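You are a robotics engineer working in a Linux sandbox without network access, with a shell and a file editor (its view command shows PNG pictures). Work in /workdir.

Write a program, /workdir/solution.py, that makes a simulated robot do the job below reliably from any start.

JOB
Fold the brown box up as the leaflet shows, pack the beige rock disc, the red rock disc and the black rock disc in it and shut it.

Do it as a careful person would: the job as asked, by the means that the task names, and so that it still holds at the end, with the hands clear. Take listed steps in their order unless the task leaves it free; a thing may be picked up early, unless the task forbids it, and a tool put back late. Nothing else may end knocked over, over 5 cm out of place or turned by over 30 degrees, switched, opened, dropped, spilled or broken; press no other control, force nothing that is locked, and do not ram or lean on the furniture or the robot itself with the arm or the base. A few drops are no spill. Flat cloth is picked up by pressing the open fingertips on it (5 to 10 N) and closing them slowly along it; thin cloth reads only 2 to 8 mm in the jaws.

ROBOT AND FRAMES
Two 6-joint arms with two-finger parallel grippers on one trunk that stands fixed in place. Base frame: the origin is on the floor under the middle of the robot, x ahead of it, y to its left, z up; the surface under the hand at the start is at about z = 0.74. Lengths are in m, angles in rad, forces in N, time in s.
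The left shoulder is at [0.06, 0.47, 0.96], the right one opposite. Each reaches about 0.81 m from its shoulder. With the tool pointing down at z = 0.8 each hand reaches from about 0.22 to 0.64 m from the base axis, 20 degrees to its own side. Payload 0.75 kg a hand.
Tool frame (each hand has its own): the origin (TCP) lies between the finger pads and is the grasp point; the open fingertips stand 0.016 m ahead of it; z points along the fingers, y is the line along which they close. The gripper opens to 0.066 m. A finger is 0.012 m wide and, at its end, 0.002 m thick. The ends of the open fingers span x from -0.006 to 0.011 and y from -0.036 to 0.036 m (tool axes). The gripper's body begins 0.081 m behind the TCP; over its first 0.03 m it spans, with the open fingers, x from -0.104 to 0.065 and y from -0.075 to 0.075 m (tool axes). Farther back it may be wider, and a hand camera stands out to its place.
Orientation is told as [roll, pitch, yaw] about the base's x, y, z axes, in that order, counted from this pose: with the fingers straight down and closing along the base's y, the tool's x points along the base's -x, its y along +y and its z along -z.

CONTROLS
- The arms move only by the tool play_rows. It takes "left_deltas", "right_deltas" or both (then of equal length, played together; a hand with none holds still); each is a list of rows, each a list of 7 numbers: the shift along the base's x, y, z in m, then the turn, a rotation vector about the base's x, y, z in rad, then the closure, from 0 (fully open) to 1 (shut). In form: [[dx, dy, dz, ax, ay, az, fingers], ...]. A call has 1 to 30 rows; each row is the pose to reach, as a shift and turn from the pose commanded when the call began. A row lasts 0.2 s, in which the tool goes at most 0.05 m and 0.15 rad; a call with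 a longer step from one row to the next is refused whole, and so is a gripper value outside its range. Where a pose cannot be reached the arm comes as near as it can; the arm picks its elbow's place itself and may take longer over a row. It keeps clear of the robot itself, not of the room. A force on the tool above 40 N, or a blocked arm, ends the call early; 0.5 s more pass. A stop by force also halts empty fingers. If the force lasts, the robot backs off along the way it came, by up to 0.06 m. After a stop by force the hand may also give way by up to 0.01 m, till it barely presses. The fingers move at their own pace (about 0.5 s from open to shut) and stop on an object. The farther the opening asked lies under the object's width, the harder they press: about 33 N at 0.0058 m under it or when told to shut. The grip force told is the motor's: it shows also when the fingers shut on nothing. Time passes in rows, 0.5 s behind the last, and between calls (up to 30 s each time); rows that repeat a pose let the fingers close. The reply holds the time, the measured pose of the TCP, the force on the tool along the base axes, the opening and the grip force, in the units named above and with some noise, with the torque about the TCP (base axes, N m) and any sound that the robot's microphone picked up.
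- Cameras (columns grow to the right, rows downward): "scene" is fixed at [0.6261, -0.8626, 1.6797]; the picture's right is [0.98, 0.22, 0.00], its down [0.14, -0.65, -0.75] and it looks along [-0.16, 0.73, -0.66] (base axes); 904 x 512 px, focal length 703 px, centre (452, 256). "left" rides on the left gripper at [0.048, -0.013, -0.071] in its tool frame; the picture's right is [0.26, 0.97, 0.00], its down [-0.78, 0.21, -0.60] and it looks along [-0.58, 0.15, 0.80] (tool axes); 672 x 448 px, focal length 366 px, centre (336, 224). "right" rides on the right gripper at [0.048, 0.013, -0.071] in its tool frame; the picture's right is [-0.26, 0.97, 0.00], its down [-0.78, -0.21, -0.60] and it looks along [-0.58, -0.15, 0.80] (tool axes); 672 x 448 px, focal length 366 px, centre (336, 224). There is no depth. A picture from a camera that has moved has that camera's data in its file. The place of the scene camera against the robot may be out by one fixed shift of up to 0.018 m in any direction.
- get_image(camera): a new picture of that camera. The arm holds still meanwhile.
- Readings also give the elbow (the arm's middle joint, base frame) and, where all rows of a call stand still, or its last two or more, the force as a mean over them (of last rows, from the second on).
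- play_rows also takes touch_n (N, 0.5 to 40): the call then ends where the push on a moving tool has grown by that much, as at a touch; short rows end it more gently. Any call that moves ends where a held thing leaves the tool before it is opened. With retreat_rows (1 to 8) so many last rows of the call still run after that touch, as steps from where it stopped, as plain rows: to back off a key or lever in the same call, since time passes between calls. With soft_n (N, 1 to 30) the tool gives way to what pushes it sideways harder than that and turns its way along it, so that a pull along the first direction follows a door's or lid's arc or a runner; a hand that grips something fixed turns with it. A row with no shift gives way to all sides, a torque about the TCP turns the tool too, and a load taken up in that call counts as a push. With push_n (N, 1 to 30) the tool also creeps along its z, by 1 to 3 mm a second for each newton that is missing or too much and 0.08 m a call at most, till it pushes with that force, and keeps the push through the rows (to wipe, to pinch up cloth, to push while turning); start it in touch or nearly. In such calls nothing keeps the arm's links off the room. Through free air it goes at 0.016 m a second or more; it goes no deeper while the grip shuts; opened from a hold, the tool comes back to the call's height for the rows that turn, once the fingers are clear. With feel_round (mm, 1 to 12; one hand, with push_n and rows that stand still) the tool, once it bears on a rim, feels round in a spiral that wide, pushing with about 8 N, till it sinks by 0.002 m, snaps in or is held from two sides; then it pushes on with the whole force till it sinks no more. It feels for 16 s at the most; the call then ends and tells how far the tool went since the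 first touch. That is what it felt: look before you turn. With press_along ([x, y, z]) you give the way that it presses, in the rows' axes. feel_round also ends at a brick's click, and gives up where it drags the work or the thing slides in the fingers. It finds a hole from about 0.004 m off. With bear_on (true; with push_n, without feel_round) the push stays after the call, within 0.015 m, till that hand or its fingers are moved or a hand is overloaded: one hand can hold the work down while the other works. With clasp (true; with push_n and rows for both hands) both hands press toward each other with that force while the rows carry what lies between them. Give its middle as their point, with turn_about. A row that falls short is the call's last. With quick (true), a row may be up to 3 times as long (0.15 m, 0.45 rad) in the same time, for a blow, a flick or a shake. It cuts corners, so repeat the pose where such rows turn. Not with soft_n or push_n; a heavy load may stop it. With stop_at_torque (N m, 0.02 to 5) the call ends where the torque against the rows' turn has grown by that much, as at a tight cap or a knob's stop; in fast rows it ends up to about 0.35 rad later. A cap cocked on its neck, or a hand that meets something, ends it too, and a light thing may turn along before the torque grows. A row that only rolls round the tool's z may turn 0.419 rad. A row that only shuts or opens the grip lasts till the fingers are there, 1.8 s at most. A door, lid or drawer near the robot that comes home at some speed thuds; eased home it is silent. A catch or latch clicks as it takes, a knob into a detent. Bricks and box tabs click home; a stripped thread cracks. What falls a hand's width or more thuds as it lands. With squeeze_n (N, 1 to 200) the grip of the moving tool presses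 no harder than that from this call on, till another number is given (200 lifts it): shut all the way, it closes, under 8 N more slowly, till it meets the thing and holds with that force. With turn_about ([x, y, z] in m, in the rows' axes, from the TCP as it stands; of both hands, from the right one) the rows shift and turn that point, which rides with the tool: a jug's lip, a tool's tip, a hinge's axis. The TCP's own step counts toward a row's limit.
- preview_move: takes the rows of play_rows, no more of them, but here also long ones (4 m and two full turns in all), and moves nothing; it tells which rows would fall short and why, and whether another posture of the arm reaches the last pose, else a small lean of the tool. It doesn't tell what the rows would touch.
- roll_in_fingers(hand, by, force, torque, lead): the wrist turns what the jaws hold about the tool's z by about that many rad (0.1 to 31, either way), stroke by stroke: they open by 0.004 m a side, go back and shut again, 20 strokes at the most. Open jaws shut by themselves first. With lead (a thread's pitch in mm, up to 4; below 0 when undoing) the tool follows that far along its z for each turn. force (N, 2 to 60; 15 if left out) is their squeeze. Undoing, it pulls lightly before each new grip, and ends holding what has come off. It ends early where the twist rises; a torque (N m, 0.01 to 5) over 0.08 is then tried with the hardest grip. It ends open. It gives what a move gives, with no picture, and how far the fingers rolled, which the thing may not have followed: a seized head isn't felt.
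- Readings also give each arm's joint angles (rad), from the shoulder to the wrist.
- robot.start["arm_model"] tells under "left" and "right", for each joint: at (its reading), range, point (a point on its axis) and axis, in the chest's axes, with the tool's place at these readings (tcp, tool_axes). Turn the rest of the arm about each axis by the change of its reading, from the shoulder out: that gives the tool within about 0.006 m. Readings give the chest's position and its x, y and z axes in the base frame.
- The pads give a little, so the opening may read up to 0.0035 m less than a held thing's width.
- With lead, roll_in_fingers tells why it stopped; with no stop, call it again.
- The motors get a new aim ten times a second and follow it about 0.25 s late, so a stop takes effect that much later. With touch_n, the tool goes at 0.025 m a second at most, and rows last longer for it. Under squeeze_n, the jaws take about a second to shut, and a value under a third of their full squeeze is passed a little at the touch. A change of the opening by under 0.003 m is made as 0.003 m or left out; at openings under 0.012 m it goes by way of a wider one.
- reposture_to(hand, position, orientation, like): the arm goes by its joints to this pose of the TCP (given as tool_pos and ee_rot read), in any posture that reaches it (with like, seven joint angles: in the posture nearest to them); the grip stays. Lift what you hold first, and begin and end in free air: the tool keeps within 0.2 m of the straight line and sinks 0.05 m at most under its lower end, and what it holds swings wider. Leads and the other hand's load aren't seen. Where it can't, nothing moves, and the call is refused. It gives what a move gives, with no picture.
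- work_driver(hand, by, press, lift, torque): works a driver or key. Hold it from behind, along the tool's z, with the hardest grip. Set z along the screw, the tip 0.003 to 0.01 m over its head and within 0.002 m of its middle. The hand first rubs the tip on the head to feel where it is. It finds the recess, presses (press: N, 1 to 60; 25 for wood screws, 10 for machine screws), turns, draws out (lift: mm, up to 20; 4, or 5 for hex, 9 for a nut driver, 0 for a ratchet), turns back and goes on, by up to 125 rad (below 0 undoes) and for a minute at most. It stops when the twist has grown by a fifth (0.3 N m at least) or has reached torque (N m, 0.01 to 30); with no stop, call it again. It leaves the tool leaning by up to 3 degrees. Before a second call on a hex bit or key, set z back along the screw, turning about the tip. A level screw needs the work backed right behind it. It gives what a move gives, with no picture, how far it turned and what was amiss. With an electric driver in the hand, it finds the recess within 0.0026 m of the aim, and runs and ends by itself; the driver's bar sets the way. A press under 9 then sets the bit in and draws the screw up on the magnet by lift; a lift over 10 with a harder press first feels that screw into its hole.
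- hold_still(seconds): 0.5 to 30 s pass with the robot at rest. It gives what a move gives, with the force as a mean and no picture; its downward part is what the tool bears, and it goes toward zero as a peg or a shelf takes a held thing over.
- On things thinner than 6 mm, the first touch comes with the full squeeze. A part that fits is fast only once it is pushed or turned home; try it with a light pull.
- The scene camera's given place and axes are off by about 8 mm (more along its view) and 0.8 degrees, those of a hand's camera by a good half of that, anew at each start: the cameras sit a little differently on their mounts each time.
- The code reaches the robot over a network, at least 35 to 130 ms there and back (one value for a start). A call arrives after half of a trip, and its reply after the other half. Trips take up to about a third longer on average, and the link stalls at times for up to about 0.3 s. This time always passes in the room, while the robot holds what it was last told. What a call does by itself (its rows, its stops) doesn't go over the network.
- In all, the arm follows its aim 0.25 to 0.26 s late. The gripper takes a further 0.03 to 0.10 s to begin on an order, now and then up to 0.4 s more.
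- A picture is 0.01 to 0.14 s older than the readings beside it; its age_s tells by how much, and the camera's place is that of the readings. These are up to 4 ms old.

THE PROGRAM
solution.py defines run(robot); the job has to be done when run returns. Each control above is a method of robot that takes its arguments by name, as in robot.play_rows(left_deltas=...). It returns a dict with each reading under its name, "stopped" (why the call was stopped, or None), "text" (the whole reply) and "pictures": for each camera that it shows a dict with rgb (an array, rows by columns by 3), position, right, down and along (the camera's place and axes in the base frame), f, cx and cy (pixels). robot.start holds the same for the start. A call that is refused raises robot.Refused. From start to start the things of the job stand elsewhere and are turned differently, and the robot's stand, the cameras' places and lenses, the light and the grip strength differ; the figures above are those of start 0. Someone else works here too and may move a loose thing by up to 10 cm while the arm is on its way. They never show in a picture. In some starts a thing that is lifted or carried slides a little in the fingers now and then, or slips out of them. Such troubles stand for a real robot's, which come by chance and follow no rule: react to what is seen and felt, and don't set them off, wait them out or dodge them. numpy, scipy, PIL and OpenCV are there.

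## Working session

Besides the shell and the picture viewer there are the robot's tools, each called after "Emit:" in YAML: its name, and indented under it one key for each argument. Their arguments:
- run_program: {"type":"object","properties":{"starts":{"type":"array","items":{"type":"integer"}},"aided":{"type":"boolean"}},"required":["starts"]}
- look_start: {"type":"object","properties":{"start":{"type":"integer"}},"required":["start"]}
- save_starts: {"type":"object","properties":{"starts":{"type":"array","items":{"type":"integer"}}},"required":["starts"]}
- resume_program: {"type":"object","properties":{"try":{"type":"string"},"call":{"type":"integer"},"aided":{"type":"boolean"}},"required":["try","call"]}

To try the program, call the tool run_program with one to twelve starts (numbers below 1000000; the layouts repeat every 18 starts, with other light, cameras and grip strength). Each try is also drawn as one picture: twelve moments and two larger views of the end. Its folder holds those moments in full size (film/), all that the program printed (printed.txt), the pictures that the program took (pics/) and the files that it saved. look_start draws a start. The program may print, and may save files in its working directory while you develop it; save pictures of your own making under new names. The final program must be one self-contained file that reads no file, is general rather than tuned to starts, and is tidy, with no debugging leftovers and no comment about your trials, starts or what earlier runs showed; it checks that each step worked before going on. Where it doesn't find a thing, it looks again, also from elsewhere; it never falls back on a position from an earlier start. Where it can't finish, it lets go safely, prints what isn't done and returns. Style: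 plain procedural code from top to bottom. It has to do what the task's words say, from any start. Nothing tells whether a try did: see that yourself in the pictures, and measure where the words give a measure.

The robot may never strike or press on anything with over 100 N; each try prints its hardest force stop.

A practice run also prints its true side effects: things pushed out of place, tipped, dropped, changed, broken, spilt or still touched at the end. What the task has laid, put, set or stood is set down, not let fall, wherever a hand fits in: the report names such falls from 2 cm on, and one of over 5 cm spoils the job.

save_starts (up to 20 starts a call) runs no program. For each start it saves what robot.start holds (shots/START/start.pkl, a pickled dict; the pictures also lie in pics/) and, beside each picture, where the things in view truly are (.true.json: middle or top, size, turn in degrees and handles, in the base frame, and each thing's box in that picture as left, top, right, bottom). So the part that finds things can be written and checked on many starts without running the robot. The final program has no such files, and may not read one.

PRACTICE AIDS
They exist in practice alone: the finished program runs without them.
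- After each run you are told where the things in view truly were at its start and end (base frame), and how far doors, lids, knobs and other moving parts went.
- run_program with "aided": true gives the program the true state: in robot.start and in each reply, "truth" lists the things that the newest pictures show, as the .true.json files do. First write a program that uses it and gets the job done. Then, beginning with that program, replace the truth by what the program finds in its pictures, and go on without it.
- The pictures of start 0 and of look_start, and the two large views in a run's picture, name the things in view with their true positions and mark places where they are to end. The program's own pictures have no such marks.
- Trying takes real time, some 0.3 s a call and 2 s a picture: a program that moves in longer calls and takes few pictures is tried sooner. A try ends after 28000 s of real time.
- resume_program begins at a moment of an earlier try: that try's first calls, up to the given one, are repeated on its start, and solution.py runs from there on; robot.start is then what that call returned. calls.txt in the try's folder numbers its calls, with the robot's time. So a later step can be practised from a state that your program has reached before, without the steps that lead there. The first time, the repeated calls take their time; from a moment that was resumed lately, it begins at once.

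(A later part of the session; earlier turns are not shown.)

```bash
cd /workdir; cat dev/lib.py
```

```text
import pickle, os, re
from boxm import *
from scipy.optimize import least_squares
np.set_printoptions(precision=4,suppress=True,linewidth=200)
HANDS=('left','right'); SIDE={'left':1,'right':-1}
TIP=np.array([0.003,0,0.016]); OPEN=0.066
FRIC=np.array([2,13.5,5.5,2.5,2.5,2])*1e-3
GIVE=np.array([0,3,1.8,12,6,70])*1e-3
def sag(h,q):
    p,R,P,A=fk(ARM[h],q); t=np.zeros(6)
    for j,m,c in [(1,0.79,P[1]*0.3+P[2]*0.7),(2,0.32,P[2]*.45+P[3]*.55),(3,0.41,P[3]*.5+P[4]*.5),(4,0.115,P[4]+R[:,2]*0.047),(5,0.6,P[4]+R[:,2]*0.11-R[:,0]*0.01)]:
        t[:j+1]+=(np.cross(c-P[:j+1],[0,0,-9.81*m])*A[:j+1]).sum(1)
    return t*GIVE
S=dict(); LOG=[]
def Rx(a): return rodr([1,0,0],a)
def Ry(a): return rodr([0,1,0],a)
def Rz(a): return rodr([0,0,1],a)
def wrap(a): return (a+np.pi)%(2*np.pi)-np.pi
def aik(h,p,R,near=None):
    s=SIDE[h]; w=p-0.1998*R[:,2]-[0.06,0.47*s,0.96]; L1,L2,b=0.30586,0.2999,np.arctan2(0.0596,0.3)
    az=np.arctan2(w[1],w[0]); r=np.hypot(w[0],w[1]); d=np.linalg.norm(w); dd=np.clip(d,0.05,L1+L2-1e-4)
    q2=np.pi/2-np.arctan2(w[2],r)-np.arccos((L1**2+dd**2-L2**2)/(2*L1*dd))-b
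    q3=np.pi-np.arccos((L1**2+L2**2-dd**2)/(2*L1*L2))+b
    M=(Rz(az)@Ry(q2+q3-np.pi/2)).T@R@ARM[h]['R'].T
    q5=np.arccos(np.clip(M[0,0],-1,1)); a4=np.arctan2(M[1,0],-M[2,0]); a6=np.arctan2(M[0,1],M[0,2])
    q=np.array([-s*az,q2,q3,-s*a4,q5,-s*a6]); alt=np.r_[q[:3],wrap(q[3]+np.pi),-q5,wrap(q[5]+np.pi)]
    if near is not None and np.abs(alt-near).sum()<np.abs(q-near).sum(): q=alt
    rg=ARM[h]['rng']
    return q,min((q-rg[:,0]).min(),(rg[:,1]-q).min(),(L1+L2-d)*10)
def start(robot,state=None):
    S.update(robot=robot,r=robot.start,n=0)
    if state and os.path.exists(state): S.update(pickle.load(open(state,'rb')))
    else:
        S.update(cal={h:np.zeros(12) for h in HANDS},scene=np.zeros(6),ang={},box=None,grip={h:0. for h in HANDS},
          cmd={h:(np.array(robot.start[h+'_tool_pos']),R0.copy()) for h in HANDS},bias={h:np.zeros(6) for h in HANDS},last=robot.start)
        S['aim']={h:tool(h) for h in HANDS}; S['dir']={h:np.zeros(6) for h in HANDS}
        S['cmd']={h:(fk(ARM[h],joints(h)-sag(h,joints(h)))[0],R0.copy()) for h in HANDS}
def save(name):
    S['last']={k:v for k,v in S['last'].items() if k!='pictures'}
    pickle.dump({k:v for k,v in S.items() if k not in('robot','r')},open(name+'.pkl','wb')); print('SAVED',name,'t',S['last']['t'],'calls',S['n'])
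def joints(h,r=None):
    r=r or S['last']; return np.array(r[h+'_joint angles'])[J6]
def tool(h,q=None,cal=None):
    cal=S['cal'][h] if cal is None else cal
    return fk(ARM[h],(joints(h) if q is None else q)+cal[:6])[:2]
def call(name,**kw):
    r=getattr(S['robot'],name)(**kw); S['n']+=1
    if 't' in r and 'left_tool_pos' in r: S['last']=r
    return r
def picture(c):
    r=call('get_image',camera=c); pic=r['pictures'][c]; pic['name']=c; pic['truth']=r.get('truth')
    if c!='scene':
        pic['q']=joints(c); p,R,_,_=fk(ARM[c],pic['q']); c0=camof(pic); pic['mount']=(R.T@(c0[0]-p),R.T@c0[1])
    return pic
def camera(pic,cal=None):
    c=pic['name']
    if c=='scene':
        x=S['scene'] if cal is None else cal; c0=camof(pic); return c0[0]+x[:3],expm(x[3:])@c0[1]
    x=S['cal'][c] if cal is None else cal; p,R=tool(c,pic['q'],x)
    return p+R@(pic['mount'][0]+x[6:9]),R@expm(x[9:12])@pic['mount'][1]
# ---- motion
def between(a,b,step,turn=0.09):
    d=b[0]-a[0]; w=logm(b[1]@a[1].T); n=int(max(1,np.ceil(np.linalg.norm(d)/step),np.ceil(np.linalg.norm(w)/turn)))
    return [(a[0]+d*k/n,expm(w*k/n)@a[1]) for k in range(1,n+1)]
def play(paths,grips=None,ff=1.0,**kw):
    """paths: hand -> list of true TCP poses, one for each row"""
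    n=max(len(p) for p in paths.values()); plan={}
    for h,path in paths.items():
        path=list(path)+[path[-1]]*(n-len(path)); q0=aik(h,*S['aim'][h],joints(h))[0]; out=[]
        g=(grips or {}).get(h,S['grip'][h]); g=[g]*n if np.isscalar(g) else list(g)+[g[-1]]*(n-len(g))
        for T,gk in zip(path,g):
            q,room=aik(h,*T,q0)
            if room<0: print('!! out of reach',h,T[0],q,room)
            S['dir'][h]=np.clip(S['dir'][h]+(q-q0)/0.003,-1,1); q0=q
            out.append((fk(ARM[h],q-S['cal'][h][:6]-sag(h,q)+S['bias'][h]+ff*FRIC*S['dir'][h])[:2],gk,T))
        plan[h]=out
    for i in range(0,n,30):
        rows={}
        for h,out in plan.items():
            p0,Ra=S['cmd'][h]; rows[h+'_deltas']=[[*map(float,C[0]-p0),*map(float,logm(C[1]@Ra.T)),float(g)] for C,g,_ in out[i:i+30]]
        r=call('play_rows',**rows,**kw)
        for h,out in plan.items(): S['cmd'][h],S['grip'][h],S['aim'][h]=out[:i+30][-1]
        if not r['stopped']:
            for h in HANDS: LOG.append((h,aik(h,*S['cmd'][h],joints(h))[0],joints(h),np.r_[r[h+'_ft_force'],r[h+'_torque']],S['dir'][h].copy(),S.get('tag',''),np.array(r[h+'_tool_pos'])))
        extra=[l for l in r['text'].split('\n') if not l.startswith(('t:','left_','right_','chest','left joints','right joints','stops so far','stopped in'))]
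        if r['stopped'] or extra: print('  >>',r['stopped'],extra)
        if r['stopped']:
            for h in plan: S['cmd'][h]=fk(ARM[h],joints(h))[:2]; S['aim'][h]=tool(h)
            break
    return r
def go(h,T,grip=None,step=0.035,**kw):
    path=between(S['aim'][h],T,step)
    return play({h:path+[T]*1},None if grip is None else {h:grip},**kw)
def err(h):
    p,R=tool(h); return p-S['aim'][h][0]
def qerr(h): return aik(h,*S['aim'][h],joints(h))[0]-S['cal'][h][:6]-joints(h)
def learn(h,gain=0.5):
    S['bias'][h]=S['bias'][h]+gain*np.clip(qerr(h),-0.02,0.02)
def settle(h,tol=0.0012,n=3):
    for k in range(n):
        if np.linalg.norm(err(h))<tol: break
        e=qerr(h); d=S['dir'][h]; new=np.where(abs(e)>0.002,np.sign(e),d)
        S['bias'][h]=S['bias'][h]+0.7*np.where(new*d>0,e,0.5*e); S['dir'][h]=new
        play({h:[S['aim'][h]]*2})
    return err(h)
# ---- box frame
def B(p):
    b=S['box']; return Rz(b[2])@np.asarray(p,float)+[b[0],b[1],0.74]
def toB(p):
    b=S['box']; return Rz(-b[2])@(p-[b[0],b[1],0.74])
def dirB(v): return Rz(S['box'][2])@np.asarray(v,float)
def axes(z,y):
    z=unit(z); y=unit(np.asarray(y,float)-z*np.dot(y,z)); return np.c_[np.cross(y,z),y,z]
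def lean(az,tilt):
    a,t=np.radians([az,tilt]); return np.array([np.cos(a)*np.sin(t),np.sin(a)*np.sin(t),-np.cos(t)])
def hdir(az): a=np.radians(az); return np.array([np.cos(a),np.sin(a),0])
def at(p,R,y=0):
    """pose with the fingertip (at tool y) on the box point p; R in box axes"""
    Rw=Rz(S['box'][2])@R; return B(p)-Rw@(TIP+[0,y,0]),Rw
def tipB(h,y=0):
    p,R=tool(h); return toB(p+R@(TIP+[0,y,0]))
def true_state(pic,show=True):
    out={}
    for t in pic['truth'] or []:
        if 'now' in t: out[t['name'][10:]]=t['now']
        if t['name']=='brown box': out['box']=t['centre']+[t['yaw'],t['tilt']]
    if show: print('   truth',{k:v for k,v in out.items() if k=='box' or abs(v)>0.5})
    return out
# ---- calibration
def calibrate(pics):
    F=frames(S['box'],{}); obs=[]; b0=np.array(S['box'])
    for pic in pics:
        cam,O,res,H=pnp(pic,coarse(pic,camera(pic),F),F)
        if H is None or len(O)<60 or np.median(abs(res))>0.5: print('bad view',pic['name'],len(O)); continue
        C=np.linalg.inv(H)*1.0+np.diag([0.0004**2]*3+[0.0015**2]*3)
        obs.append((pic,cam,np.linalg.cholesky(np.linalg.inv(C)).T))
    sig=np.r_[[0.03,0.015,0.02,0.05,0.03,0.04,.004,.004,.004,.007,.007,.002]*2,[.02]*3,[.015]*3,1,1,1]
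    def res(x):
        Q=Rz(x[32]); o=np.r_[b0[:2],0]; out=[]
        for pic,cam,W in obs:
            c=camera(pic,{'left':x[:12],'right':x[12:24],'scene':x[24:30]}[pic['name']])
            out.append(W@np.r_[Q.T@(c[0]-o-[x[30],x[31],0])+o-cam[0],logm(Q.T@c[1]@cam[1].T)])
        return np.r_[np.concatenate(out),x/sig]
    x=least_squares(res,np.zeros(33),loss='soft_l1',f_scale=2,x_scale=sig).x
    S['cal']={'left':x[:12],'right':x[12:24]}; S['scene']=x[24:30]; S['box']=b0+x[30:]
    print('calibrated',len(obs),'rms',np.sqrt(np.mean(res(x)[:-33]**2)),'box',S['box'][:2],np.degrees(S['box'][2]))
    for h in HANDS: S['aim'][h]=fk(ARM[h],aik(h,*S['aim'][h],joints(h))[0]+S['cal'][h][:6])[:2]; print(h,np.degrees(x[:6] if h=='left' else x[12:18]))
PARK={'left':np.array([0.33,0.36,1.05]),'right':np.array([0.35,-0.36,1.05])}
def path_ok(h,a,b,q):
    for T in between(a,b,0.03):
        q,room=aik(h,*T,q)
        if room<0.08 or q[4]<0.25: return None
    return q
def survey(nv=8):
    play({h:between(S['aim'][h],(PARK[h],R0),0.035) for h in HANDS})
    pics=[picture('scene')]; b=true_state(pics[0])['box']; S['box']=np.array([b[0],b[1],np.radians(b[3])])
    rng=np.random.default_rng(1); c=B([0,0,0]); Y=dirB([0,1,0])
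    for h in HANDS:
        n=0; s=SIDE[h]; cam=np.array([0.048,-0.013*s,-0.071]); look=unit(unit([-0.577,0.153*s,0.802])-0.2*np.array([-.776,.205*s,-.596]))
        while n<nv:
            R=Rz(rng.uniform(-1.2,1.2)+(0.2 if s>0 else 0.9))@rpy([rng.uniform(-.6,.6),rng.uniform(-.4,.7),0])
            p=c+Y*rng.uniform(0,0.1)-R@look*rng.uniform(0.2,0.32)-R@cam
            if p[2]<0.82 or p[0]<0.25 or (p-R[:,2]*0.12)[0]<0.28 or (p-c)@Y>0.15 or (p-R[:,2]*0.15-c)@Y>0.15: continue
            if path_ok(h,S['aim'][h],(p,R),joints(h)) is None: continue
            go(h,(p,R)); e0=err(h); pics.append(picture(h)); n+=1
            print(h,'err',e0*1e3,S['bias'][h]*1e3); learn(h,0.35)
        go(h,(PARK[h],R0))
    calibrate(pics)
def truebox(pic):
    """box pose from truth pivots (finer than the rounded yaw)"""
    T={t['name']:t for t in pic['truth']}; A=[];Bv=[]
    for n,p in (('brown box',(0,0)),('brown box right side',(.0965,0)),('brown box left side',(-.0965,0)),('brown box front wall',(0,-.0615)),('brown box back wall',(0,.0615))):
        if n in T: A.append(p); Bv.append(T[n].get('pivot',T[n]['centre'])[:2])
    A=np.array(A);Bv=np.array(Bv); a=A-A.mean(0); b=Bv-Bv.mean(0)
    y=np.arctan2((a[:,0]*b[:,1]-a[:,1]*b[:,0]).sum(),(a*b).sum()) if len(A)>2 else np.radians(T['brown box']['yaw'])
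    return np.r_[Bv.mean(0)-Rz(y)[:2,:2]@A.mean(0),y]
def show(h,tag='',cam='scene',y=0,upd=False):
    st=''
    if cam:
        pic=picture(cam); st=true_state(pic,False); st={k:v for k,v in st.items() if k=='box' or abs(v)>0.5}
        if upd: S['box']=truebox(pic)+S.get('boxoff',0)
    print(S['n'],tag,h[0],'tip',np.round(tipB(h,y)*1e3,1),'err',np.round(Rz(-S['box'][2])@err(h)*1e3,1),'F',np.round(Rz(-S['box'][2])@S['last'][h+'_ft_force'],1),st)
    return st
# ---- motion, second version: rows carry a grip and a force
STIFF=np.array([57,265,227,50,55,25.])
TH=0.0026
def Step(T,grip=None,F=None,y=0): return dict(T=T,grip=grip,F=F,y=y)

class Trouble(Exception): pass
def _hull():
    pts=[(sx*(0.008+0.022*k),sy*(0.021+0.029*k),0.095*k) for k in np.linspace(0,1,9) for sx in (1,-1) for sy in (1,-1)]
    pts+=[(sx*0.018,y,d) for d in (0.092,0.116) for sx in (1,-1) for y in (-0.072,-0.036,0,0.036,0.072)]
    pts+=[(-0.103,y,d) for y in (-0.024,0.024) for d in (0.124,0.15)]+[(0.054,y,d) for y in (-0.02,0.02) for d in (0.094,0.12)]
    P=np.array(pts); return np.c_[P[:,:2],0.016-P[:,2]]
HULL=_hull()
BALLS=np.array([(0,s*.033,0.003,0.004) for s in (1,-1)]+[(0,s*.036,.03,.013) for s in (1,-1)]+[(x,s*.04,.062,.015) for s in (1,-1) for x in (-.013,.013)]
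  +[(x,y,.11,.018) for x in (-.012,.012) for y in (-.06,-.02,.02,.06)]+[(-.085,0,.135,.036),(-.05,0,.15,.025),(.05,0,.10,.022),(0,0,.15,.036),(0,0,.18,.04),(0,0,.216,.045)])
def balls(h,T):
    q=aik(h,*T)[0]; P=fk(ARM[h],q)[2]; k=np.array([[.25],[.5],[.75],[1]])
    return np.vstack([T[0]+np.c_[BALLS[:,:2],0.016-BALLS[:,2]]@T[1].T,P[4]+(P[2]-P[4])*k]),np.r_[BALLS[:,3],[0.04]*4]
def gap(TL,TR):
    (a,ra),(b,rb)=balls('left',TL),balls('right',TR)
    return (np.linalg.norm(a[:,None]-b,axis=2)-ra[:,None]-rb).min()
OTHER={'left':'right','right':'left'}
def room(h,T): return min(rooms(h,T))
def rooms(h,T):
    """smallest reserve of a pose, 1 = enough"""
    q,lim=aik(h,*T); P=T[0]+HULL@T[1].T; dz=np.maximum(np.maximum(0.780-P[:,2],P[:,2]-0.837),0)
    plate=(P[:,0]+5*dz-0.1766).min()
    return (lim/0.06,(q[4]-0.12)/0.15,(plate-0.002)/0.012,(2.7-abs(q[3]))/0.3,gap(*[T,S['aim'][OTHER[h]]][::SIDE[h]])/0.025)
def drive(paths,**kw):
    n=max(len(p) for p in paths.values()); plan={h:[] for h in paths}; prev={h:S['cmd'][h] for h in paths}
    S.setdefault('spring',{}); S.setdefault('lost',set()); g=dict(S['grip']); qn={h:aik(h,*S['aim'][h])[0] for h in paths}
    for k in range(n):
        C={}
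        for h,path in paths.items():
            s=path[min(k,len(path)-1)]; s=s if isinstance(s,dict) else Step(s)
            q,lim=aik(h,*s['T'])
            if lim<0 or abs(q-qn[h]).max()>1.2: raise Trouble('out of reach %s %s %s %s'%(h,s['T'][0],q,qn[h]))
            qs=q.copy()
            if s['F'] is not None:
                p,R,P,A=fk(ARM[h],q); qs+=jac(p+R@(TIP+[0,s['y'],0]),P,A)[:3].T@s['F']/STIFF
            S['dir'][h]=np.clip(S['dir'][h]+(qs-S['spring'].get(h,qn[h]))/0.003,-1,1); S['spring'][h]=qs; qn[h]=q
            C[h]=fk(ARM[h],qs-S['cal'][h][:6]-sag(h,q)+S['bias'][h]+FRIC*S['dir'][h])[:2]
            if s['grip'] is not None: g[h]=s['grip']
            S['aim'][h]=s['T']
        m=max(len(between(prev[h],C[h],0.048,0.145)) for h in paths)
        for h in paths:
            d=C[h][0]-prev[h][0]; w=logm(C[h][1]@prev[h][1].T)
            plan[h]+=[((prev[h][0]+d*i/m,expm(w*i/m)@prev[h][1]),g[h]) for i in range(1,m+1)]; prev[h]=C[h]
    n=len(next(iter(plan.values()))); i=0
    while i<n:
        rows={}
        for h,out in plan.items():
            p0,Ra=S['cmd'][h]; rows[h+'_deltas']=[[*map(float,C[0]-p0),*map(float,logm(C[1]@Ra.T)),float(np.clip(gk,0,1))] for C,gk in out[i:i+30]]
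        r=call('play_rows',**rows,**kw)
        for h,out in plan.items():
            S['cmd'][h],S['grip'][h]=out[i:i+30][-1]
            if not r['stopped']: LOG.append((h,aik(h,*S['cmd'][h],joints(h))[0],joints(h),np.r_[r[h+'_ft_force'],r[h+'_torque']],S['dir'][h].copy()))
        extra=[l for l in r['text'].split('\n') if not l.startswith(('t:','left_','right_','chest','left joints','right joints','stops so far','stopped in'))]
        if r['stopped'] or extra: print('  >>',r['stopped'],extra)
        if r['stopped']:
            for h in plan: S['cmd'][h]=fk(ARM[h],joints(h)-sag(h,joints(h)))[:2]; S['lost'].add(h)
            if 'left the tool' in r['stopped']:
                i=min(i+int(re.search(r'row (\d+)',r['stopped']).group(1)),n-1); m=max(len(between(S['cmd'][h],plan[h][i][0],0.04,0.12)) for h in plan)
                for h,out in plan.items():
                    a=S['cmd'][h]; C,gk=out[i]; d=C[0]-a[0]; w=logm(C[1]@a[1].T)
                    plan[h]=[((a[0]+d*k/m,expm(w*k/m)@a[1]),gk) for k in range(1,m+1)]+out[i+1:]
                n=len(plan[h]); i=0; continue
            for h in plan: S['aim'][h]=tool(h); S['spring'].pop(h)
        if r['stopped'] or 'out of reach' in r['text'] or min(joints(h)[4] for h in plan)<0: raise Trouble('stopped')
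        i+=30
    return r
def move(h,T,grip=None,step=0.035,F=None,y=0,**kw):
    return drive({h:[Step(t,grip,F,y) for t in between(S['aim'][h],T,step)+[T]]},**kw)
def route(h,T,high):
    a=S['aim'][h]; up=lambda T:(np.r_[T[0][:2],max(T[0][2],0.74+high)],T[1]); A,Z=up(a),up(T)
    qa,qz=aik(h,*A)[0],aik(h,*Z)[0]; n=int(max(np.linalg.norm(Z[0]-A[0])/0.04,abs(qz-qa).max()/0.14))+1; mid=[]
    for k in np.linspace(0,1,n+1)[1:-1]:
        p,R=fk(ARM[h],qa+(qz-qa)*k)[:2]; mid.append((np.r_[p[:2],max(p[2],A[0][2]+(Z[0][2]-A[0][2])*k)],R))
    return between(a,A,0.03)+mid+[Z]+between(Z,T,0.025)+[T]
def travel(h,T,grip=None,high=0.09):
    path=route(h,T,high); return drive({h:[Step(t,grip if k>2 else None) for k,t in enumerate(path)]},squeeze_n=200)
def trim(h,tol=0.0012,n=3):
    for k in range(n):
        if np.linalg.norm(err(h))<tol: break
        e=np.clip(qerr(h),-0.02,0.02); d=S['dir'][h]; new=np.where(abs(e)>0.002,np.sign(e),d)
        S['bias'][h]=S['bias'][h]+0.7*np.where(new*d>0,e,0.5*e); S['dir'][h]=new
        drive({h:[S['aim'][h]]*2})
    return err(h)
def sync(h):
    p,R=S['cmd'][h]; call('reposture_to',hand=h,position=list(map(float,p)),orientation=list(map(float,Rot.from_matrix(R@R0.T).as_euler('xyz'))))
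def width(h): return S['last'][h+'_grip_width']
def tilt_of(h):
    y=tool(h)[1][:,1]; return np.degrees(np.arcsin(y[2]))
```

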